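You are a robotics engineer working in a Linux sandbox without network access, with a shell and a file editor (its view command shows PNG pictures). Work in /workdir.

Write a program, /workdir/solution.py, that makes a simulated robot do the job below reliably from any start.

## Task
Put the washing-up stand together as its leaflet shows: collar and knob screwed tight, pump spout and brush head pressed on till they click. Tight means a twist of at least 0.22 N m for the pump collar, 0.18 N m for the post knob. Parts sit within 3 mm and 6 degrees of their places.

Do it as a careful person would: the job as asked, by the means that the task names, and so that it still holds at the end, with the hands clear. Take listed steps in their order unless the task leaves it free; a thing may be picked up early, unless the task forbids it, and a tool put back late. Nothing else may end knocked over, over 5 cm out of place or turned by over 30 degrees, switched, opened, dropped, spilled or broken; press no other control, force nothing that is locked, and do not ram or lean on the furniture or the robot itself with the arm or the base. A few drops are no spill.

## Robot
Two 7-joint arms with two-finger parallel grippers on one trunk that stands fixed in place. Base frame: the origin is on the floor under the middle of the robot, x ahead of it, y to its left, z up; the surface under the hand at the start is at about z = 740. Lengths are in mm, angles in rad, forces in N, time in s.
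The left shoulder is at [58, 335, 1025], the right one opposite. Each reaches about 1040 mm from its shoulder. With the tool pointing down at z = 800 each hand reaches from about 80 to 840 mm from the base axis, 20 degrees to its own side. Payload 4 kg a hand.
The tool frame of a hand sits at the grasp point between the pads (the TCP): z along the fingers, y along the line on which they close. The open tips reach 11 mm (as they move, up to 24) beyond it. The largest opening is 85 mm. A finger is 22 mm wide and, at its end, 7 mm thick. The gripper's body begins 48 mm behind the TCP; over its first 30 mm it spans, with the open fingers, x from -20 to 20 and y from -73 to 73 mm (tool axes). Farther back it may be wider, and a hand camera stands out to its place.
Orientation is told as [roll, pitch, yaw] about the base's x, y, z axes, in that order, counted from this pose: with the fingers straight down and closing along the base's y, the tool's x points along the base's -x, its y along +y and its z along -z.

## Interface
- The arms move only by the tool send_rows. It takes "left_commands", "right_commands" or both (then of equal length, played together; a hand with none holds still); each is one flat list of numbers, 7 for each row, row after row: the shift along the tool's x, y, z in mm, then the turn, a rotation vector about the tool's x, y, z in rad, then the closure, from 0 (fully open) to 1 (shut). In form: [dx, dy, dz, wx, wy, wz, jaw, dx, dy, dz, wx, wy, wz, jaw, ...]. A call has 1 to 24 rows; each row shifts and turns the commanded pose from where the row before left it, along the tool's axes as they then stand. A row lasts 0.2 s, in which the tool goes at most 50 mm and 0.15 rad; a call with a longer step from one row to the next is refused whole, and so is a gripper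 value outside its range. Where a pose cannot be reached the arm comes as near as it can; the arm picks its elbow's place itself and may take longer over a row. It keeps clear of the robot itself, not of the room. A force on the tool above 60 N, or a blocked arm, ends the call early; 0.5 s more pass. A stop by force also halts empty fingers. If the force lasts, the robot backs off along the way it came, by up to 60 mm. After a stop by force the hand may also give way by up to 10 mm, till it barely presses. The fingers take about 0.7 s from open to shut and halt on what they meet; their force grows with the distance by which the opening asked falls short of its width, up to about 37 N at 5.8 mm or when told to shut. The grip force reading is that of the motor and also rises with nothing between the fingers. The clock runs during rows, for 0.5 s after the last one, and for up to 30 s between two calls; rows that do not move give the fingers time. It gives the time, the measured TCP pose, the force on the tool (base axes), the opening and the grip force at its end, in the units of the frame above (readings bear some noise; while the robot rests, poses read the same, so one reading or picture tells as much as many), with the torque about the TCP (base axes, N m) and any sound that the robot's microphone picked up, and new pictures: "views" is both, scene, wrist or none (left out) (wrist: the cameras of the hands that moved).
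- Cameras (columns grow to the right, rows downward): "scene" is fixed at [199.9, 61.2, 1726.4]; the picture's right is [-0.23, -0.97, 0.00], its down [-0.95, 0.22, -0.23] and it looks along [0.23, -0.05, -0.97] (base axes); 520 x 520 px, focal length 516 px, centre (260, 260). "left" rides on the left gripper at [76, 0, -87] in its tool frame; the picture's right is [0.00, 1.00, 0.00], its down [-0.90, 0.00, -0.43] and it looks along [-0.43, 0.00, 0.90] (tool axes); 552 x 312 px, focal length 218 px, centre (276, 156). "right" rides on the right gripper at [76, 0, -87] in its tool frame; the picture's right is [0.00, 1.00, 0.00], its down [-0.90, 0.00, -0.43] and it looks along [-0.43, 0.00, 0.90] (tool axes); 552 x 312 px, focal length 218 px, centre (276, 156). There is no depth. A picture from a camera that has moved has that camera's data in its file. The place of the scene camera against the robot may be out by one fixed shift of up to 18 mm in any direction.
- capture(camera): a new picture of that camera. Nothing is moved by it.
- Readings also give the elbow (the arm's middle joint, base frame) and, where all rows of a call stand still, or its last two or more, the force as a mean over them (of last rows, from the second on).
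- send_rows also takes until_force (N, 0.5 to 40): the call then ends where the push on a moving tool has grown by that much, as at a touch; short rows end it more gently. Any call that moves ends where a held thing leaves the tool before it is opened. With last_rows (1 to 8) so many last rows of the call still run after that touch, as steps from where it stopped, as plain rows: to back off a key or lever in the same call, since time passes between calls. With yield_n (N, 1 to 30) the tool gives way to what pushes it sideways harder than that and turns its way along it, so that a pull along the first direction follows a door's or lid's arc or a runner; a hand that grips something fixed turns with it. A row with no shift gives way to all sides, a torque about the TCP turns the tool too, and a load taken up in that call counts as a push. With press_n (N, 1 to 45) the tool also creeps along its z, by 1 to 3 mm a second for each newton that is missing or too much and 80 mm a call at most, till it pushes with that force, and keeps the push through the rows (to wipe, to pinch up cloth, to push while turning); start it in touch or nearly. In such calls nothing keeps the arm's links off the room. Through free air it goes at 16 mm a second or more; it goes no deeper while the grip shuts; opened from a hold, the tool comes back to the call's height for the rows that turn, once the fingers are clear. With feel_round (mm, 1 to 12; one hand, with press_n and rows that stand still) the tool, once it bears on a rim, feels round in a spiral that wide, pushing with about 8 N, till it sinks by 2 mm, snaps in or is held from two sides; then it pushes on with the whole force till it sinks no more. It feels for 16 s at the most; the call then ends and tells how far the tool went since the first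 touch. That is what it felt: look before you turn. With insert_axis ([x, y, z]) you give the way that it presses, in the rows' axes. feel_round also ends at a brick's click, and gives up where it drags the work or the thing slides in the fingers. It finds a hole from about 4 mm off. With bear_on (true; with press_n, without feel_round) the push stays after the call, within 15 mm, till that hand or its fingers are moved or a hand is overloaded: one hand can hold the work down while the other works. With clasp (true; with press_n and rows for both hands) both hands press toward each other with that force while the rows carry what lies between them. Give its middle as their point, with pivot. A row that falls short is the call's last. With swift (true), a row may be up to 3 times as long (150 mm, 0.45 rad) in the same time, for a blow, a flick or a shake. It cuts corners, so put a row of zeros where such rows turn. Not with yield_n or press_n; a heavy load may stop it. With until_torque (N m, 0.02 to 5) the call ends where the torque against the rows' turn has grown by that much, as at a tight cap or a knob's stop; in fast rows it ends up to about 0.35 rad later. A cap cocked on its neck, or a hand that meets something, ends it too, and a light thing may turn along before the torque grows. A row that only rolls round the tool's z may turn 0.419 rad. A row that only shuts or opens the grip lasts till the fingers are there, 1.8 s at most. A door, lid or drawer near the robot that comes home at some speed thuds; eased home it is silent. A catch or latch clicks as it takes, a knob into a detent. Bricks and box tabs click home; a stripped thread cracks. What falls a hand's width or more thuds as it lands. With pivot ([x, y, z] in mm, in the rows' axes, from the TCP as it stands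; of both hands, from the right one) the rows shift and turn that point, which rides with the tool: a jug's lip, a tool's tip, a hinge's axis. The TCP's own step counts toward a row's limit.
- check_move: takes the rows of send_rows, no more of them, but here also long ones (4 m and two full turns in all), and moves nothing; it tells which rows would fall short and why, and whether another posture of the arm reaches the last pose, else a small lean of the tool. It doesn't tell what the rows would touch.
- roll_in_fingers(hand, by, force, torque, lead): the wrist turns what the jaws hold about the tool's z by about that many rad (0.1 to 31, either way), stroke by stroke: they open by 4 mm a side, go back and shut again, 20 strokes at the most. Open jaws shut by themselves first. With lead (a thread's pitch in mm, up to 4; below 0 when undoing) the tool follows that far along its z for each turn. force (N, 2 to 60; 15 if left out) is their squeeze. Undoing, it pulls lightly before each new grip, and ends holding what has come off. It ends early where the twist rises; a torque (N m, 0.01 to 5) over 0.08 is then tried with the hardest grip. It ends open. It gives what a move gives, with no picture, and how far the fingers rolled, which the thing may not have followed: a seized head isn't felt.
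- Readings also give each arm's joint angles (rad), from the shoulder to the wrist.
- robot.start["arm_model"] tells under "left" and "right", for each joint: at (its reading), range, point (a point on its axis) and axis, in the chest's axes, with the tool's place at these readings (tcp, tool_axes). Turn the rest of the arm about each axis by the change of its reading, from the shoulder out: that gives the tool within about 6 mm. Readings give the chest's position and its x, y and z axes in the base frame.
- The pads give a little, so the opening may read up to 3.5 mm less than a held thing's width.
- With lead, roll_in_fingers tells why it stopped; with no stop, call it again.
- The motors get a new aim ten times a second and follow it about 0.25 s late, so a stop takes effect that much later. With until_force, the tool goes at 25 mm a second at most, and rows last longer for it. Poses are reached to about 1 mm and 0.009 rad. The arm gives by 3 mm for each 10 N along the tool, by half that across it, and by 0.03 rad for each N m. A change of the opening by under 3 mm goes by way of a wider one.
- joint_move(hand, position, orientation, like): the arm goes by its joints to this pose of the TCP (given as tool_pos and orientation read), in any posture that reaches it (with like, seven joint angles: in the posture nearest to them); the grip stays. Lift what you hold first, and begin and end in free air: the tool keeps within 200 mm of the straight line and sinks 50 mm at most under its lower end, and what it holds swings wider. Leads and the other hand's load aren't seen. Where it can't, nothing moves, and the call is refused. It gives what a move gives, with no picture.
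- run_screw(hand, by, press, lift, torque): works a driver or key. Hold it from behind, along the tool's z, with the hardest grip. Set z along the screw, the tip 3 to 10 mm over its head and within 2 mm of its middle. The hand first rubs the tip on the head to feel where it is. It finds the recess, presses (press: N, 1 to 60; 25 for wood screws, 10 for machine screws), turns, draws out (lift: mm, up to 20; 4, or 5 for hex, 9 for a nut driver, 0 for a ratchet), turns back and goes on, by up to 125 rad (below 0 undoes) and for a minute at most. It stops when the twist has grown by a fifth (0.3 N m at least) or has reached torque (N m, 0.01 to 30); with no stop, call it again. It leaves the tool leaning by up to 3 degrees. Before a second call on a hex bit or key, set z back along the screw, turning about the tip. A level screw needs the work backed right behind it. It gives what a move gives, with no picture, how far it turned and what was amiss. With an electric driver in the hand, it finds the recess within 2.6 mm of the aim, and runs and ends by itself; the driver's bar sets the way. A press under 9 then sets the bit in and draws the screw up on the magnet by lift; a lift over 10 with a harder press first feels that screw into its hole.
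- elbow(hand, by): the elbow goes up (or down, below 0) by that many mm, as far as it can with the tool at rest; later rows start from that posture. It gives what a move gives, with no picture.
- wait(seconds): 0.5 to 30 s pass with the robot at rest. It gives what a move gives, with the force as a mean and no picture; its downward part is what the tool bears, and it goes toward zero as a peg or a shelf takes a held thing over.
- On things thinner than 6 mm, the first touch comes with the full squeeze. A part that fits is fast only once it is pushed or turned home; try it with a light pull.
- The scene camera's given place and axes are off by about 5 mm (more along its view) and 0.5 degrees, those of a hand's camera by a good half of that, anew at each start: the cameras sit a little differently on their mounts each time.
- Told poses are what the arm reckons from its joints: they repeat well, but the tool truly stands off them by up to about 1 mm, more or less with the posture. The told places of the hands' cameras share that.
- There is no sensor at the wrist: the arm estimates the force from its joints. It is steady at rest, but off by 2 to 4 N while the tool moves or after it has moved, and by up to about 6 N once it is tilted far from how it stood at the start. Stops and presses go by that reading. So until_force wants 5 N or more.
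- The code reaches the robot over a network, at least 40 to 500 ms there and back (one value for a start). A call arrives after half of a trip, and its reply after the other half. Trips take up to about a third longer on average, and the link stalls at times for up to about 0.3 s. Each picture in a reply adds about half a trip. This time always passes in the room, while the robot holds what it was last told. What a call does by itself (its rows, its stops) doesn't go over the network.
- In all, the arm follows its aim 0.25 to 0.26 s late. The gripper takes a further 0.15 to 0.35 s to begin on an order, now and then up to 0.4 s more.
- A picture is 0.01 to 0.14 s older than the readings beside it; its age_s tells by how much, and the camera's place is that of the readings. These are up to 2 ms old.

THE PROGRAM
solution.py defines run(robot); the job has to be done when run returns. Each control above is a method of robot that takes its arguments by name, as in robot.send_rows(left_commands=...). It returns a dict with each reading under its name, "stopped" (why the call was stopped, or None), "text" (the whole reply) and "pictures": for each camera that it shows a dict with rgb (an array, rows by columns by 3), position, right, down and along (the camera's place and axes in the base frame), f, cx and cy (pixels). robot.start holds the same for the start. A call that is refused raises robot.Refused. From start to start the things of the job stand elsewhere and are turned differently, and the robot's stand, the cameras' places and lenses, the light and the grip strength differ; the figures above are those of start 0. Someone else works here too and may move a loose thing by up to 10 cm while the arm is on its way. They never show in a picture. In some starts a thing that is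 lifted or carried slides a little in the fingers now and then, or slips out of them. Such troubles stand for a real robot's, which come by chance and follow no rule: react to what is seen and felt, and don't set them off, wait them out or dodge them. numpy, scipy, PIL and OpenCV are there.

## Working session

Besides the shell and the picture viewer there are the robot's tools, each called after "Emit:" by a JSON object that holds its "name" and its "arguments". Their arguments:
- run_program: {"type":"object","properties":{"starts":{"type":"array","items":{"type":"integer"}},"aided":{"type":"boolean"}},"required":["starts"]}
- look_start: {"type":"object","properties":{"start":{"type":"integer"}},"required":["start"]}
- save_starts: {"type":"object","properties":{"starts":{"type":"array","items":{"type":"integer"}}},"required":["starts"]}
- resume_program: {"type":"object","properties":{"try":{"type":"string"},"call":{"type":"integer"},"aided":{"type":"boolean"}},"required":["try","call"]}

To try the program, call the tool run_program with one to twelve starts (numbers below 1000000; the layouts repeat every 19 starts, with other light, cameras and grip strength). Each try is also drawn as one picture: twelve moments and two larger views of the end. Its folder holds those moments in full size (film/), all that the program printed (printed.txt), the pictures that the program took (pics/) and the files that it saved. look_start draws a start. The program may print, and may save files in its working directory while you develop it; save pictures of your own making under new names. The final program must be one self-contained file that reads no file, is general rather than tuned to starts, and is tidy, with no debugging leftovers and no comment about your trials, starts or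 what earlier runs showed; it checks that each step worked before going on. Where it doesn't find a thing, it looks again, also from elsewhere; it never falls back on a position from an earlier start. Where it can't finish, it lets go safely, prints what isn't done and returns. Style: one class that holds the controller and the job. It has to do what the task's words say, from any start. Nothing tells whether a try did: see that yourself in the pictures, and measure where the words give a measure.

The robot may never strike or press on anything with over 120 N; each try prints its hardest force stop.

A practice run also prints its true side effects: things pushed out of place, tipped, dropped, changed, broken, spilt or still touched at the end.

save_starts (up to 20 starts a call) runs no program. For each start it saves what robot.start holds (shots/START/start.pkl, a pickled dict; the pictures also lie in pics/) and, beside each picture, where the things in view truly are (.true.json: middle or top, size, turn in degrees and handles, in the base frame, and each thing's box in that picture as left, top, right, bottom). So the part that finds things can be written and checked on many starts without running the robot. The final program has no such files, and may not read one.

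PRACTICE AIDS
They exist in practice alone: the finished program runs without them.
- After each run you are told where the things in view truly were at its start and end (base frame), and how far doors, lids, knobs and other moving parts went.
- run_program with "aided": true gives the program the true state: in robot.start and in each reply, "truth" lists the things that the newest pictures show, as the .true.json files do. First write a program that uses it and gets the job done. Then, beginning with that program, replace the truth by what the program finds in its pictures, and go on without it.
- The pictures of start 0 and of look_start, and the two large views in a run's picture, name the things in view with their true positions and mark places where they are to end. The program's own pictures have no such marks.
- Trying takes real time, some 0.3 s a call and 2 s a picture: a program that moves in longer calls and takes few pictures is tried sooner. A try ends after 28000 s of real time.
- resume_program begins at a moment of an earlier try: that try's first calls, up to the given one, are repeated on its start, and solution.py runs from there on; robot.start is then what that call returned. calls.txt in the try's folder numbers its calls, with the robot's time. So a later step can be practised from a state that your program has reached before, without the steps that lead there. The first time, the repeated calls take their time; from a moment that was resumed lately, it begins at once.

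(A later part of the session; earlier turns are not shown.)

View /workdir/pics/m.png

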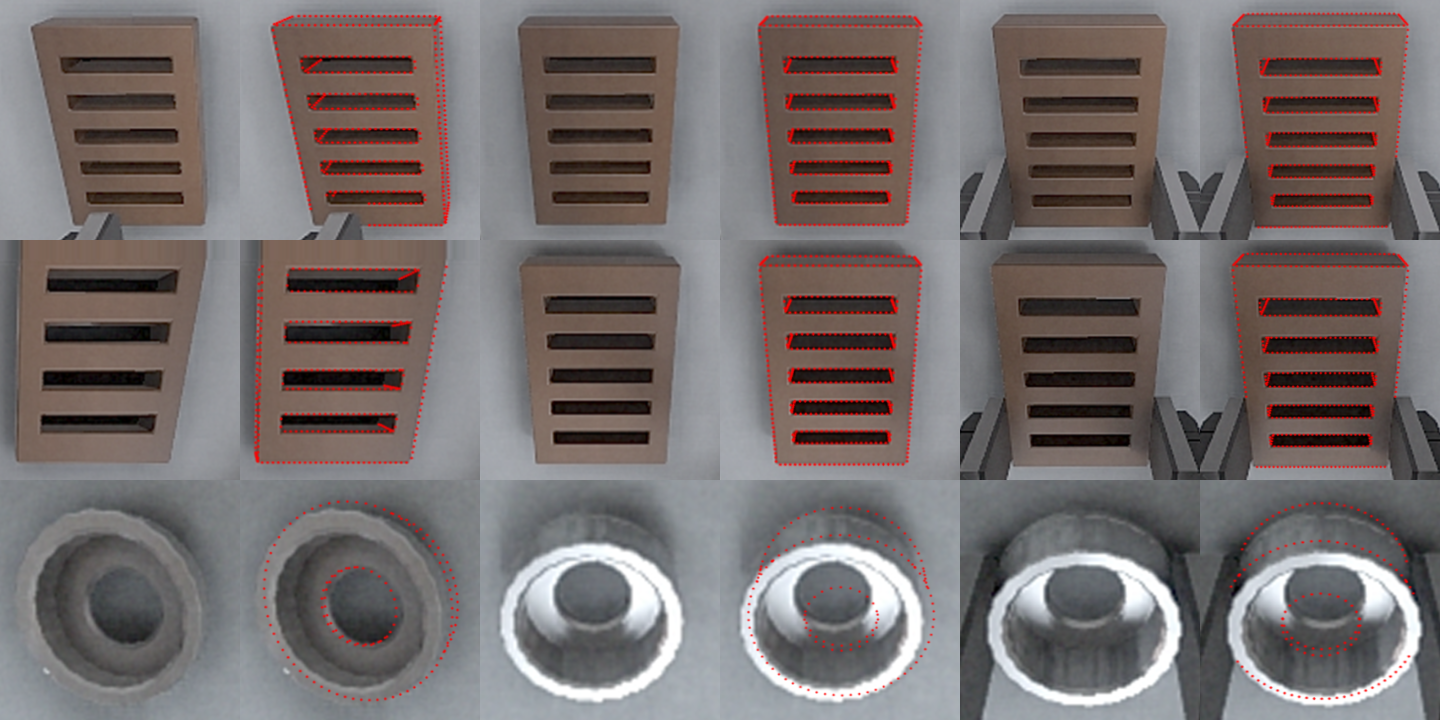

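```bash
cd /workdir && wc -l src/*.py dev/*.py && cat src/a_geom.py src/ab_parts.py
```

```text
   249 src/a_geom.py
    75 src/ab_parts.py
   159 src/b_fit.py
   153 src/c_find.py
   113 src/d_arm.py
   178 src/e_control.py
   151 src/f_job.py
   166 src/g_grasp.py
   191 src/h_fit.py
    29 dev/col.py
    29 dev/core.py
    30 dev/det.py
    12 dev/det2.py
    27 dev/dimf.py
    38 dev/dims.py
     8 dev/ed.py
     5 dev/fake.py
    24 dev/gt.py
    89 dev/hooks.py
    68 dev/lib0.py
     8 dev/mont.py
    32 dev/off.py
    29 dev/plans.py
    21 dev/rect.py
    10 dev/show.py
     7 dev/truth.py
     3 dev/x_a.py
    13 dev/x_b.py
    18 dev/x_c.py
     4 dev/x_survey.py
    17 dev/zoom.py
  1956 total
"""Assembles the washing-up stand with two arms, guided by the hand cameras.

Every part is known by its shape alone. It is found by matching that shape to
the edges and colours in the pictures, is measured again from close by just
before it is used, and is checked in the hand and once more in its place.
Lengths are in mm, angles in rad, forces in N; a pose is a 4 x 4 matrix.
"""
from contextlib import suppress
from copy import copy
from itertools import product
from types import SimpleNamespace as Record

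import cv2
import numpy as np
from scipy import ndimage
from scipy.spatial.transform import Rotation
from scipy.special import expit

DEG = np.pi / 180
TABLE = 740.0
UP = np.array([0.0, 0.0, 1.0])
TOOL_DOWN = np.diag([-1.0, 1.0, -1.0])
HOLE_OVERRUN = 0.5  # holes stand this far out of the face that they open
EDGE_SPREAD = 1.0  # pixels

# How freely a pose may change in a fit: three shifts, then three turns.
MOUNT_SLACK = np.array([3, 3, 3, 0.4 * DEG, 0.4 * DEG, 0.4 * DEG])
ON_TABLE = np.array([20, 20, 0, 0, 0, 0.5])
CLOSE_BY = np.array([10, 10, 0.4, 0, 0, 0.2])
LEANING = np.array([10, 10, 0.4, 0.03, 0.03, 0.2])
SEATED = np.array([1.5, 1.5, 0, 0, 0, 0.05])
ANYHOW = np.array([10, 10, 10, 0.05, 0.05, 0.2])
GRIPPED = np.array([1, 0.5, 0, 0, 0, 0.1])
SLID = np.array([5, 0.3, 5, 0, 0.1, 0.1])
SWAYING = np.array([0, 0, 0, 0.01, 0.015, 0])  # added for tall parts

STEPS = ("flask", "grid", "pot", "insert", "handle", "collar", "spout", "head", "post", "bar", "knob")
SEARCH_ORDER = ("block", "leaflet", "post", "flask", "handle", "pot", "head", "grid", "bar", "spout",
                "knob", "insert", "collar")
PACKED = {"insert": 4, "post": 30}  # how high these stand in the packing block
SEEN, SURE, CLEARLY_BETTER = 0.4, 0.7, 0.08  # on the scale of belief, 0 to 1
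ROUND_STEP = 15 * DEG  # how finely the ways round a round part are tried
OPEN_WIDE, OPEN_ENOUGH, OPEN_BARELY = 24, 14, 6  # openings beyond a part's width
HOVER = 22
ARM_GIVE = 0.3  # mm for each N along the tool
LIGHT_PUSH = 8
STROKE = 2.4  # the wrist's turn between two grips when screwing
NEAR_ENOUGH, SQUARE_ENOUGH = 3, 6 * DEG


# ---------------------------------------------------------------- geometry

def pose(xyz=(0, 0, 0), rot=None):
    out = np.eye(4)
    out[:3, 3] = xyz
    if rot is not None:
        out[:3, :3] = rot
    return out


def turn(vector):
    return Rotation.from_rotvec(vector).as_matrix()


def turn_vector(rot):
    return Rotation.from_matrix(rot[:3, :3]).as_rotvec()


def about_z(angle):
    c, s = np.cos(angle), np.sin(angle)
    return np.array([[c, -s, 0], [s, c, 0], [0, 0, 1]])


def about_y(angle):
    c, s = np.cos(angle), np.sin(angle)
    return np.array([[c, 0, s], [0, 1, 0], [-s, 0, c]])


def inverse(frame):
    return pose(-frame[:3, :3].T @ frame[:3, 3], frame[:3, :3].T)


def carry(frame, points):
    return np.asarray(points, float) @ frame[:3, :3].T + frame[:3, 3]


def shifted(frame, by):
    return pose(frame[:3, 3] + by, frame[:3, :3])


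def unit(vectors):
    return vectors / np.maximum(np.linalg.norm(vectors, axis=-1, keepdims=True), 1e-9)


def wrap(angle, period=2 * np.pi):
    return (angle + period / 2) % period - period / 2


def yaw_of(frame):
    return np.arctan2(-frame[0, 1], frame[1, 1])


def lean_of(frame):
    return np.arccos(np.clip(frame[2, 2], -1, 1))


# ------------------------------------------------------------------ shapes

def box(sx, sy, z0, z1, colour=None, at=(0, 0), hole=False, fillet=0):
    return Record(round=False, colour=colour, hole=hole, fillet=fillet,
                  lo=np.array([at[0] - sx / 2, at[1] - sy / 2, z0]),
                  hi=np.array([at[0] + sx / 2, at[1] + sy / 2, z1]))


def lathe(profile, colour=None, at=(0, 0), hole=False):
    """A round solid from (radius, height) pairs, heights rising."""
    r, z = np.array(profile, float).T
    solid = box(2 * r.max(), 2 * r.max(), z[0], z[-1], colour, at, hole)
    solid.round, solid.r, solid.z, solid.at = True, r, z, np.array([*at, 0.0])
    return solid


def disc(radius, z0, z1, colour=None, at=(0, 0), hole=False):
    return lathe([(radius, z0), (radius, z1)], colour, at, hole)


def solid_distance(solid, points):
    x, y, z = points[..., 0], points[..., 1], points[..., 2]
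    gaps = [np.maximum(solid.lo[2] - z, z - solid.hi[2])]
    if solid.round:
        gaps.append(np.hypot(x - solid.at[0], y - solid.at[1]) - np.interp(z, solid.z, solid.r))
    else:
        gaps.append(np.maximum(solid.lo[0] - x, x - solid.hi[0]))
        gaps.append(np.maximum(solid.lo[1] - y, y - solid.hi[1]))
    outside = np.sqrt(sum(np.maximum(g + solid.fillet, 0) ** 2 for g in gaps))
    return outside + np.minimum(np.maximum.reduce(gaps), -solid.fillet)


def distance(shape, points):
    """Signed distance from points, given in the shape's frame, to the shape."""
    out = np.minimum.reduce([solid_distance(s, points) for s in shape if not s.hole])
    for solid in shape:
        if solid.hole:
            out = np.maximum(out, -solid_distance(solid, points))
    return out


def bounds(shape):
    return (np.min([s.lo for s in shape if not s.hole], axis=0),
            np.max([s.hi for s in shape if not s.hole], axis=0))


def corners(shape):
    return np.array([[x, y, z] for s in shape for x in (s.lo[0], s.hi[0])
                     for y in (s.lo[1], s.hi[1]) for z in (s.lo[2], s.hi[2])])


def ray_span(lo, hi, points, rays):
    """Where rays from the points enter and leave a box."""
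    rays = np.where(np.abs(rays) < 1e-9, 1e-9, rays)
    a, b = (lo - points) / rays, (hi - points) / rays
    return np.maximum(np.minimum(a, b).max(1), 0), np.maximum(a, b).min(1)


def hidden(shape, points, eye):
    """Which points the shape hides from the eye, all in the shape's frame."""
    rays = unit(eye - points)
    out = np.zeros(len(points), bool)
    holes = [s for s in shape if s.hole]
    for solid in shape:
        if solid.hole:
            continue
        near, far = ray_span(solid.lo + 0.1, solid.hi - 0.1, points, rays)
        far = np.minimum(far, np.linalg.norm(eye - points, axis=1))
        test = (far > near) & ~out
        if not (solid.round or solid.fillet or holes):
            out |= test
        elif test.any():
            steps = near[test, None] + (far - near)[test, None] * np.linspace(0.03, 1, 16) ** 1.5
            along = points[test, None] + steps[..., None] * rays[test, None]
            out[test] = (distance([solid] + holes, along) < -0.09).any(1)
    return out


def segment(a, b, spacing):
    length = np.linalg.norm(b - a)
    count = int(np.clip(length / spacing, 1, 40))
    margin = min(0.5, max(0.5 / count, 0.8 * spacing / length))
    return (a + np.linspace(margin, 1 - margin, count)[:, None] * (b - a),
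            np.tile((b - a) / length, (count, 1)))


def solid_edges(solid, eye, spacing):
    """Points and tangents along a solid's creases and its outline."""
    reach = HOLE_OVERRUN if solid.hole else 0
    if not solid.round:
        ends = np.array([solid.lo + solid.fillet, solid.hi - solid.fillet - reach * UP])
        for axis in range(3):
            for i, j in ((0, 0), (0, 1), (1, 0), (1, 1)):
                a, b = (ends[np.roll([k, i, j], axis), [0, 1, 2]] for k in (0, 1))
                out = unit(np.cross(b - a, eye - a)) if solid.fillet else 0
                for offset in {solid.fillet, -solid.fillet}:
                    yield segment(a + offset * out, b + offset * out, spacing)
        return
    to_eye = eye - solid.at
    for k, (r, z) in enumerate(zip(solid.r, np.minimum(solid.z, solid.z[-1] - reach))):
        angle = np.linspace(0, 2 * np.pi, 4 * max(2, int(np.pi * r / 2 / spacing)), endpoint=False)
        out = np.column_stack([np.cos(angle), np.sin(angle), 0 * angle])
        if 0 < k < len(solid.z) - 1 and not solid.hole:
            below, above = (out @ to_eye - r > flare * (eye[2] - z)
                            for flare in (np.diff(solid.r) / np.diff(solid.z))[k - 1:k + 1])
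            out = out[below != above]
        yield solid.at + r * out + z * UP, np.cross(UP, out)
    if solid.hole:
        return
    for r0, r1, z0, z1 in zip(solid.r, solid.r[1:], solid.z, solid.z[1:]):
        cosine = (r0 + (r1 - r0) * (eye[2] - z0) / (z1 - z0)) / max(np.hypot(*to_eye[:2]), 1e-6)
        for side in (-1, 1) if abs(cosine) < 0.95 else ():
            out = about_z(np.arctan2(to_eye[1], to_eye[0]) + side * np.arccos(cosine))[:, 0]
            yield segment(solid.at + r0 * out + z0 * UP, solid.at + r1 * out + z1 * UP, spacing)


def surface(shape, spacing):
    """Points spread over the shape's outer faces, and the colour at each."""
    def steps(a, b):
        return np.linspace(a, b, max(2, int(np.ceil((b - a) / spacing)) + 1))

    points, colours = [], []
    for solid in (s for s in shape if not s.hole):
        if solid.round:
            rings = [(np.interp(z, solid.z, solid.r), z) for z in steps(solid.z[0], solid.z[-1])]
            rings += [(r, solid.z[end]) for end in (0, -1) for r in steps(0, solid.r[end])[:-1]]
            own = np.array([solid.at + [r * np.cos(a / r), r * np.sin(a / r), z]
                            for r, z in np.add(rings, 1e-6) for a in steps(0, 2 * np.pi * r)[:-1]])
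        else:
            own = np.stack(np.meshgrid(*map(steps, solid.lo, solid.hi)), -1).reshape(-1, 3)
        own = own[np.abs(distance(shape, own)) < 0.15]
        points.append(own)
        colours += [solid.colour] * len(own)
    return np.concatenate(points), np.array(colours)


def visible_edges(shape, eye, spacing):
    runs = [run for solid in shape for run in solid_edges(solid, eye, spacing)]
    points, tangents = (np.concatenate(column) for column in zip(*runs))
    line = np.concatenate([np.full(len(run[0]), k) for k, run in enumerate(runs)])
    keep = np.abs(distance(shape, points)) < 0.15
    keep[keep] = ~hidden(shape, points[keep], eye)
    return points[keep], tangents[keep], line[keep]


# ------------------------------------------------------------------- parts

def part(name, shape, symmetry, on=None, seat=(0, 0, 0), width=0, low=0, depth=0, bite=19,
         spins=None, tilts=(0, -10, 10, -20, 20), slides=(0,), rests=((0, 0),),
         loose=0, lead=0, twist=0):
    """A part, with its origin under its middle.

    symmetry: the least turn that leaves it the same (0: round). It belongs at
    seat in the frame of the part named by on, and goes in by depth to get
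    there; the last of that way, loose, is pressed or, given a lead and a
    twist, screwed. It is gripped across width; the pads stay above the height
    low, and its axis crosses them bite from their tips. The hand may spin round
    that axis, tilt about its closing line and slide across both. rests: the
    ways in which the part can lie on the table. These turns are in degrees.
    """
    cloud, colours = surface(shape, 6 if width else 10)
    turns = np.arange(0, 2 * np.pi - 0.01, symmetry or ROUND_STEP)
    return Record(name=name, shape=shape, cloud=cloud, colours=colours, symmetry=symmetry, on=on, seat=pose(seat),
                  turns=[pose(rot=about_z(angle)) for angle in turns], flat=0 < symmetry < 2 * np.pi,
                  width=width, low=low, depth=depth, bite=bite, loose=loose, lead=lead, twist=twist,
                  spins=turns if spins is None else np.radians(spins), tilts=np.radians(tilts), slides=slides,
                  rests=np.radians([(*rest, 0) for rest in rests]), sway=SWAYING * (low > 50),
                  pose=None, held=False, fitted=False, slack=ON_TABLE, pivot=np.zeros(3))


def make_parts():
    full, half, quarter = 2 * np.pi, np.pi, np.pi / 2
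    slants = (0, -10, 10, -20, 20, -30, 30, -42, 42)
    parts = [
        part("base", [box(249.7, 119.7, 0, 26, "beige"),
                      box(53.5, 53.5, 12.3, 26.5, at=(-85, -12), hole=True),
                      box(73.7, 49.6, 19.6, 26.5, at=(0, -24), hole=True),
                      disc(23.8, 11.5, 26.5, at=(85, -14), hole=True),
                      box(16.6, 16.6, 6, 26.5, at=(0, 36), hole=True)], full),
        part("block", [box(104, 48, 0, 70, "wood")], half),
        part("leaflet", [box(420, 297, -1, 0, "paper")], full, rests=[(63, 0)]),
        part("flask", [box(51.3, 51.3, 0, 79.8, "green", fillet=3), disc(14.9, 79.8, 94, "green"),
                       lathe([(8.3, 4), (8.3, 92.5), (10.7, 94.5)], hole=True)],
             quarter, "base", (-85, -12, 12), width=52, low=38, depth=14),
        part("grid", [box(71.7, 47.8, 0, 16, "brown")]
             + [box(5, 34.5, -0.5, 16.5, at=(12 * k, 0), hole=True) for k in range(-2, 3)],
             half, "base", (0, -24, 20), width=48, low=8, depth=6, bite=6,
             tilts=(0, -10, 10), slides=(0, -10, 10, -20, 20)),
        part("pot", [disc(22.8, 0, 42, "green"), lathe([(15.7, 7.3), (15.7, 40.2), (17.9, 42.5)], hole=True)],
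             0, "base", (85, -14, 12), width=45.6, low=17, depth=14, bite=12),
        part("insert", [disc(3, 0, 46, "white"), lathe([(4, 46), (8, 56), (8, 77)], "white"),
                        disc(13.9, 77, 80.2, "white"), disc(7.1, 80.2, 96.3, "white"),
                        lathe([(4, 96.3), (4, 106.5), (3.2, 108)], "steel")],
             0, "flask", (0, 0, 16), width=15, low=81.5, depth=78, bite=8, tilts=slants, rests=[(0, 82)]),
        part("handle", [lathe([(14.8, 0), (14.8, 32), (9, 50), (10.8, 108.8), (7, 112)], "wood"),
                        lathe([(5.4, 112), (5.4, 118.7), (4.2, 121.3)], "wood")],
             0, "pot", (0, 0, 7.6), width=21.2, low=70, depth=35),
        part("collar", [lathe([(18.9, 0), (18.9, 14), (19.4, 16)], "steel"), disc(7.7, 14, 16.5, hole=True)],
             0, "flask", (0, 0, 84), width=38.8, low=2.5, depth=41, bite=7, tilts=(0,),
             loose=7.5, lead=2.5, twist=0.22),
        part("spout", [lathe([(11.8, 0), (11.8, 20.7), (9.3, 24.2)], "black"),
                       box(8, 26, 17, 22.3, "black", at=(0, -22.7))],
             full, "collar", (0, 0, 28), width=24, low=2.5, depth=12, bite=10, loose=7,
             spins=(90, 270, 70, 110, 250, 290)),
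        part("head", [lathe([(19.6, 0), (21, 2.3), (21, 16.5)], "wood"), lathe([(18.7, 16.5), (21.2, 36.2)], "straw")],
             0, "handle", (0, 0, 110.3), width=42, low=2.5, depth=11, bite=7, loose=5),
        part("post", [box(15.6, 15.6, 0, 170.5, "brown"), box(9.8, 9.8, 170.5, 181.3, "brown"),
                      disc(2.5, 181.3, 194, "steel")],
             quarter, "base", (0, 36, 6), width=16, low=130, depth=20, tilts=slants, rests=[(0, 90)]),
        part("bar", [box(149.7, 21.7, 0, 12, "brown"), box(10.6, 10.6, -0.5, 12.5, hole=True),
                     disc(4, 12, 26, "steel", at=(66, 0)), disc(4, 12, 26, "steel", at=(-66, 0))],
             half, "post", (0, 0, 170), width=22, low=2, depth=24, bite=6,
             tilts=(0, -10, 10), slides=(0, -15, 15, -30, 30, -45, 45)),
        part("knob", [lathe([(13, 0), (13, 15.4), (10.3, 19)], "black")],
             0, "bar", (0, 0, 12), width=27, low=2.5, depth=12, bite=7, tilts=(0,),
             loose=6, lead=2, twist=0.18),
    ]
    return {p.name: p for p in parts}
```

```bash
cd /workdir && cat src/b_fit.py src/c_find.py
```

```text
# ------------------------------------------------------ fitting to pictures

def finger_tip(gap):
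    """How far the finger tips reach beyond the TCP at an opening."""
    return 24.3 - 57 + np.sqrt(57 ** 2 - (gap / 2 - 5.5) ** 2)


def finger_shape(gap):
    tip, shape = finger_tip(gap), [box(42, 146, -82, -48)]
    for side in (-1, 1):
        shape += [box(23, 8, -48, tip, at=(0, side * (gap / 2 + 4))),
                  box(23, 16, -48, tip - 6, at=(0, side * (gap / 2 + 8))),
                  box(40, 34, -60, tip - 38, at=(0, side * (gap / 2 + 17))),
                  box(40, 70 - gap / 2, -60, tip - 54, at=(0, side * (gap / 4 + 35)))]
    return shape


def camera_of(view):
    return view.tool @ view.hand.mount


def project(view, points):
    local = carry(inverse(camera_of(view)), points)
    depth = np.maximum(local[..., 2:], 1.0)
    return view.focal * local[..., :2] / depth + view.centre, local


def sample(image, pixels):
    pixels = pixels.astype(np.float32)
    return cv2.remap(image, pixels[..., 0], pixels[..., 1], cv2.INTER_LINEAR,
                     borderMode=cv2.BORDER_REPLICATE)


def in_sight(view, points, others):
    """Which points lie in the picture, hidden neither by the fingers nor by other things."""
    pixels, local = project(view, points)
    keep = (local[:, 2] > 20) & np.all((pixels > 4) & (pixels < view.size - 5), axis=1)
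    eye = camera_of(view)[:3, 3]
    for shape, frame in [(view.fingers, view.tool)] + [(o.shape, place_in(o, view)) for o in others]:
        if keep.any():
            back = inverse(frame)
            keep[keep] = ~hidden(shape, carry(back, points[keep]), carry(back, eye))
    return keep


def place_in(thing, view):
    """A held thing's pose is counted from the tool, any other from the robot's base."""
    return view.tool @ thing.pose if thing.held else thing.pose


def match_edges(thing, view, others, reach):
    """Seeks a picture edge within reach pixels of each visible model edge point."""
    frame, camera = place_in(thing, view), camera_of(view)
    eye = carry(inverse(frame), camera[:3, 3])
    spacing = 2.5 * max(np.linalg.norm(eye - np.mean(bounds(thing.shape), axis=0)), 60) / view.focal
    model, tangents, line = visible_edges(thing.shape, eye, spacing)
    keep = in_sight(view, carry(frame, model), [o for o in others if o.name != thing.name])
    if keep.sum() < 4:
        return None
    model, tangents, line = model[keep], tangents[keep], line[keep]
    pixels = project(view, carry(frame, model))[0]
    ahead = project(view, carry(frame, model + tangents * spacing / 10))[0] - pixels
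    length = np.minimum(np.linalg.norm(ahead, axis=1) * 10 / 2.5, 1)
    ahead = unit(ahead)
    normals = np.column_stack([-ahead[:, 1], ahead[:, 0]])

    apart = pixels[None] - pixels[:, None]
    across = np.abs(np.einsum("ijk,ik->ij", apart, normals))
    beside = ((np.abs(np.einsum("ijk,ik->ij", apart, ahead)) < 4) & (np.abs(ahead @ ahead.T) > 0.85)
              & (line[None] != line[:, None]))
    room = np.where(beside, across, 99).min(1)

    offsets = np.arange(-2 * round(reach) - 4, 2 * round(reach) + 5) / 2
    scan = pixels[:, None] + offsets[None, :, None] * normals[:, None]
    profile = sum(sample(view.image, scan + side * ahead[:, None]) for side in (-1, 0, 1)) / 3
    slope = 2 * ndimage.gaussian_filter1d(profile, 1.5, axis=1, order=1, mode="nearest")
    strength = np.linalg.norm(slope, axis=2)
    before, middle, after = strength[:, 2:-4], strength[:, 3:-3], strength[:, 4:-2]
    peaks = (middle >= before) & (middle > after)
    merit = peaks * middle / (middle + 12) * np.exp(-0.5 * (offsets[3:-3] / (0.8 * reach)) ** 2)
    rows, best = np.arange(len(model)), merit.argmax(1)
    a, b, c = before[rows, best], middle[rows, best], after[rows, best]
    found = offsets[3:-3][best] + 0.25 * np.clip((c - a) / np.maximum(2 * b - a - c, 1e-6), -1, 1)
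    clear = peaks[rows, best] * np.clip((b - view.noise) / (3 * view.noise), 0, 1)
    return Record(thing=thing, view=view, model=model, normals=normals, line=line, miss=found,
                  goal=pixels + found[:, None] * normals, clear=clear,
                  weight=length * np.clip((room - 1) / 3, 0.1, 1))


def fit(things, views, others=(), reaches=(5, 3, 2, 2), hand=None):
    """Moves the things, and the hand's camera mount if given, till the edges agree.

    A thing's slack gives the spread of its six motions about its present pose:
    three shifts, and three turns about its pivot.
    """
    spread = np.concatenate([t.slack for t in things] + ([MOUNT_SLACK] if hand else []))
    prior, moved = 1 / np.maximum(spread, 1e-6) ** 2, np.zeros(len(spread))
    everything = list(things) + [o for o in others if all(o.name != t.name for t in things)]
    for reach in reaches:
        matches = [(k, match_edges(thing, view, everything, reach))
                   for k, thing in enumerate(things) for view in views]
        for scale in (0.8 * reach, 0.5 * reach, 0.3 * reach, 0.25 * reach):
            normal, pull = np.diag(prior), -prior * moved
            for k, match in matches:
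                if match is None:
                    continue
                view, frame = match.view, place_in(match.thing, match.view)
                points, camera = carry(frame, match.model), camera_of(view)
                pixels, local = project(view, points)
                error = np.sum((match.goal - pixels) * match.normals, axis=1)
                lateral = np.sum(match.normals * local[:, :2], axis=1) / local[:, 2]
                slope = np.column_stack([match.normals, -lateral]) * (view.focal / local[:, 2:])
                slope = slope @ camera[:3, :3].T
                axes = view.tool[:3, :3] if match.thing.held else np.eye(3)
                arm = points - carry(frame, match.thing.pivot)
                columns, index = [slope @ axes, np.cross(arm, slope) @ axes], np.arange(6) + 6 * k
                if hand:
                    axes, arm = view.tool[:3, :3], points - camera[:3, 3]
                    columns += [-slope @ axes, -np.cross(arm, slope) @ axes]
                    index = np.r_[index, np.arange(6) + 6 * len(things)]
                rows = np.hstack(columns)
                weight = match.weight * match.clear / (1 + (error / scale) ** 2) ** 1.5 / EDGE_SPREAD ** 2
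                normal[np.ix_(index, index)] += rows.T @ (weight[:, None] * rows)
                pull[index] += rows.T @ (weight * error)
            step = np.linalg.solve(normal, pull)
            moved += step
            for thing, own in zip(things, step.reshape(-1, 6)):
                thing.pose = nudged(thing.pose, own, thing.pivot)
            if hand:
                hand.mount = nudged(hand.mount, step[-6:], np.zeros(3))


def nudged(frame, step, pivot):
    rot = turn(step[3:]) @ frame[:3, :3]
    return pose(carry(frame, pivot) + step[:3] - rot @ pivot, rot)


def edge_support(thing, views, others=()):
    """The share of the thing's visible edges that the pictures bear out."""
    matches = [m for m in (match_edges(thing, view, others, 2) for view in views) if m]
    agree = sum(np.sum(m.weight * m.clear * np.exp(-0.5 * m.miss ** 2)) for m in matches)
    return agree / (sum(m.weight.sum() for m in matches) + 2)


def make_view(picture, hand, tool, gap):
    rgb = picture["rgb"].astype(np.float32)
    image = rgb @ np.array([[0.577, 1.1, 0.6], [0.577, -1.1, 0.6], [0.577, 0, -1.2]], np.float32)
    slope = np.linalg.norm(ndimage.gaussian_filter(image, (1, 0.85, 0), order=(0, 1, 0)), axis=2)
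    fingers = [box(*(s.hi - s.lo + 3)[:2], s.lo[2], s.hi[2] + 1.5, at=(s.hi + s.lo)[:2] / 2)
               for s in finger_shape(gap)]
    view = Record(hand=hand, tool=tool, rgb=rgb, image=image, fingers=fingers, focal=picture["f"],
                  centre=np.array([picture["cx"], picture["cy"]]) - 0.5, size=np.array(rgb.shape[1::-1]),
                  noise=max(1.0, 1.3 * np.median(slope)), likeness={}, free=np.ones(rgb.shape[:2], np.float32))
    for solid in fingers:
        outline = project(view, carry(tool, corners([solid])))[0]
        cv2.fillConvexPoly(view.free, cv2.convexHull(outline.round().astype(np.int32)), 0)
    return view


# ------------------------------------------------------ searching the table

CELL, LEVEL = 3.0, 6.0
AREA_CORNER, AREA_CELLS = np.array([120.0, -520.0]), (270, 380)

# Shade, red against green and yellow against blue, counted from the table's: mean and spread.
COLOURS = {"table": ((0, 0, 0), (0.25, 0.012, 0.015)),
           "beige": ((0.1, 0.07, 0.12), (0.25, 0.015, 0.02)),
           "black": ((-0.88, 0.015, 0.01), (0.2, 0.025, 0.03)),
           "brown": ((-0.72, 0.19, 0.21), (0.22, 0.055, 0.07)),
           "green": ((-0.32, -0.12, 0.055), (0.3, 0.045, 0.03)),
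           "paper": ((0.2, 0.05, 0.08), (0.15, 0.015, 0.025)),
           "steel": ((-0.1, 0.035, 0.05), (0.3, 0.016, 0.022)),
           "straw": ((-0.25, 0.14, 0.35), (0.35, 0.03, 0.06)),
           "white": ((0.08, 0.04, 0.06), (0.22, 0.015, 0.02)),
           "wood": ((-0.4, 0.22, 0.39), (0.25, 0.035, 0.06))}


def tone_of(view):
    mix = np.array([[1 / 3, 1, 0.5], [1 / 3, -1, 0.5], [1 / 3, 0, -1]], np.float32)
    return np.log(cv2.GaussianBlur(view.rgb, (0, 0), 0.7) + 20) @ mix


def table_tone(views):
    """The table's colour as one camera shows it."""
    spots = np.mgrid[250:640:10, -330:400:10, TABLE:TABLE + 1].reshape(3, -1).T
    return np.median(np.concatenate([sample(tone_of(view), project(view, spots)[0][None])[0]
                                     [in_sight(view, spots, [])] for view in views]), axis=0)


def likeness(view, colour):
    """For each pixel, how much it looks like the colour and unlike the table."""
    if colour not in view.likeness:
        tone = tone_of(view) - view.hand.table_tone
        own, table = (np.sum(((tone - mean) / spread) ** 2, axis=2)
                      for mean, spread in (COLOURS[colour], COLOURS["table"]))
        view.likeness[colour] = (np.exp(-own / 12) * expit((table - own) / 2)).astype(np.float32)
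    return view.likeness[colour]


def colour_map(views, colour, height):
    """How well the views agree on the colour at each cell of a level plane."""
    total, count = 0, 0.3
    for view in views:
        back = inverse(camera_of(view))
        plane = np.column_stack([CELL * back[:3, 1], CELL * back[:3, 0], carry(back, [*AREA_CORNER, height])])
        lens = np.array([[view.focal, 0, view.centre[0]], [0, view.focal, view.centre[1]], [0, 0, 1]])
        like, seen = (cv2.warpPerspective(image, lens @ plane, AREA_CELLS[::-1],
                                          flags=cv2.INTER_LINEAR | cv2.WARP_INVERSE_MAP)
                      for image in (likeness(view, colour), view.free))
        rows, columns = np.ogrid[:AREA_CELLS[0], :AREA_CELLS[1]]
        seen *= plane[2, 0] * columns + plane[2, 1] * rows + plane[2, 2] > 30
        total, count = total + like * seen, count + seen
    return total / count


def stencil(shape, rest, top):
    """Points that show the resting shape's colours (weights above 0) and points beside it that don't."""
    solids = [s for s in shape if not s.hole]
    outline = carry(rest, corners(solids))
    lo, hi = outline.min(0) - 12, outline.max(0) + 12
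    grid = np.moveaxis(np.mgrid[lo[0]:hi[0]:2, lo[1]:hi[1]:2, LEVEL / 2:min(hi[2], top):LEVEL], 0, -1)
    depth = distance(shape, carry(inverse(rest), grid))
    beside = ~ndimage.binary_dilation((depth < 0).any(2), iterations=2)[..., None]
    spots = []
    for sign, chosen in ((1, (depth > -6) & (depth < 0)), (-1, beside & (depth > 4) & (depth < 10))):
        points = np.random.default_rng(0).permutation(grid[chosen])[:70]
        nearest = np.argmin([solid_distance(s, carry(inverse(rest), points)) for s in solids], axis=0)
        spots += [(point, solids[k].colour, sign / len(points)) for point, k in zip(points, nearest)]
    return spots


def likely_poses(thing, rest, views, count, yaws=None):
    """The poses at which the colours suit the thing best, as it rests on the table."""
    spots = stencil(thing.shape, rest, 125 if thing.width else 30)
    radius = max(np.hypot(*point[:2]) for point, _, _ in spots)
    period = thing.symmetry if abs(rest[2, 2]) > 0.9 else 2 * np.pi
    if yaws is None:
        yaws = np.linspace(0, period, 1 + int(period / max(5 / radius, 4 * DEG)), endpoint=False)
    pad = int(radius / CELL) + 2
    maps = {key: np.pad(colour_map(views, key[0], TABLE + key[1]), pad)
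            for key in {(colour, point[2]) for point, colour, _ in spots}}
    score = np.zeros((len(yaws), *AREA_CELLS), np.float32)
    for plane, yaw in zip(score, yaws):
        for point, colour, weight in spots:
            i, j = pad + np.round((about_z(yaw) @ point)[:2] / CELL).astype(int)
            plane += weight * maps[colour, point[2]][i:i + AREA_CELLS[0], j:j + AREA_CELLS[1]]
    found, least = [], max(0.05, 0.45 * score.max())
    while len(found) < count and score.max() > least:
        k, i, j = np.unravel_index(score.argmax(), score.shape)
        found.append(pose([*(AREA_CORNER + CELL * np.array([i, j])), TABLE], about_z(yaws[k])) @ rest)
        alike = np.abs(wrap(yaws - yaws[k], period or 1)) < 50 * DEG
        score[alike, max(i - 5, 0):i + 6, max(j - 5, 0):j + 6] = 0
    return found


def colour_support(thing, views, others):
    """How well the thing's visible faces show its colours."""
    total, count = 0, 3
    for view in views:
        frame = place_in(thing, view)
        keep = ~hidden(thing.shape, thing.cloud, carry(inverse(frame), camera_of(view)[:3, 3]))
        keep[keep] = in_sight(view, carry(frame, thing.cloud[keep]), [o for o in others if o.name != thing.name])
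        for colour in set(thing.colours[keep]):
            pixels = project(view, carry(frame, thing.cloud[keep & (thing.colours == colour)]))[0]
            total += sample(cv2.dilate(likeness(view, colour), None), pixels[None]).sum()
            count += len(pixels)
    return total / count


def belief(thing, views, others):
    """From 0 to 1: how well the pictures bear out the thing's pose."""
    return edge_support(thing, views, others) * np.sqrt(min(1.0, colour_support(thing, views, others) / 0.5))


def refined(thing, views, others, slack):
    """The pose near the thing's present one that suits the pictures best, and the belief in it."""
    starts = [(np.zeros(3), (3, 2, 2))]
    if slack.max() > 4:
        starts.append((np.zeros(3), (7, 4, 2, 2)))
        starts += [(side * axis, (4, 3, 2)) for axis in np.eye(3)[slack[:3] > 4] for side in (-6, 6)]
    best, trial = Record(belief=-1), copy(thing)
    for k, (offset, reaches) in enumerate(starts):
        trial.slack, trial.pose = slack, shifted(thing.pose, offset)
        fit([trial], views, others, reaches)
        score = belief(trial, views, others)
        if score > best.belief + 0.01:
            best = Record(belief=score, pose=trial.pose)
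        if k and best.belief > SURE:
            break
    return best


def resting(thing, tilt):
    """The thing tipped over by tilt, lying on the plane z = 0 with its middle over the origin."""
    frame = pose(rot=turn(tilt))
    middle = carry(frame, np.mean(bounds(thing.shape), axis=0) * UP)
    return shifted(frame, -np.array([*middle[:2], carry(frame, thing.cloud)[:, 2].min()]))


def footprint(things):
    """The cells of the table that lie under the things."""
    cells = np.zeros(AREA_CELLS, np.uint8)
    for thing in things:
        spots = (carry(thing.pose, thing.cloud)[:, :2] - AREA_CORNER) / CELL
        cv2.fillConvexPoly(cells, cv2.convexHull(spots[:, ::-1].round().astype(np.int32)), 1)
    return cells > 0


def overlap(thing, other):
    return np.mean(distance(other.shape, carry(inverse(other.pose) @ thing.pose, thing.cloud)) < -1) > 0.1
```

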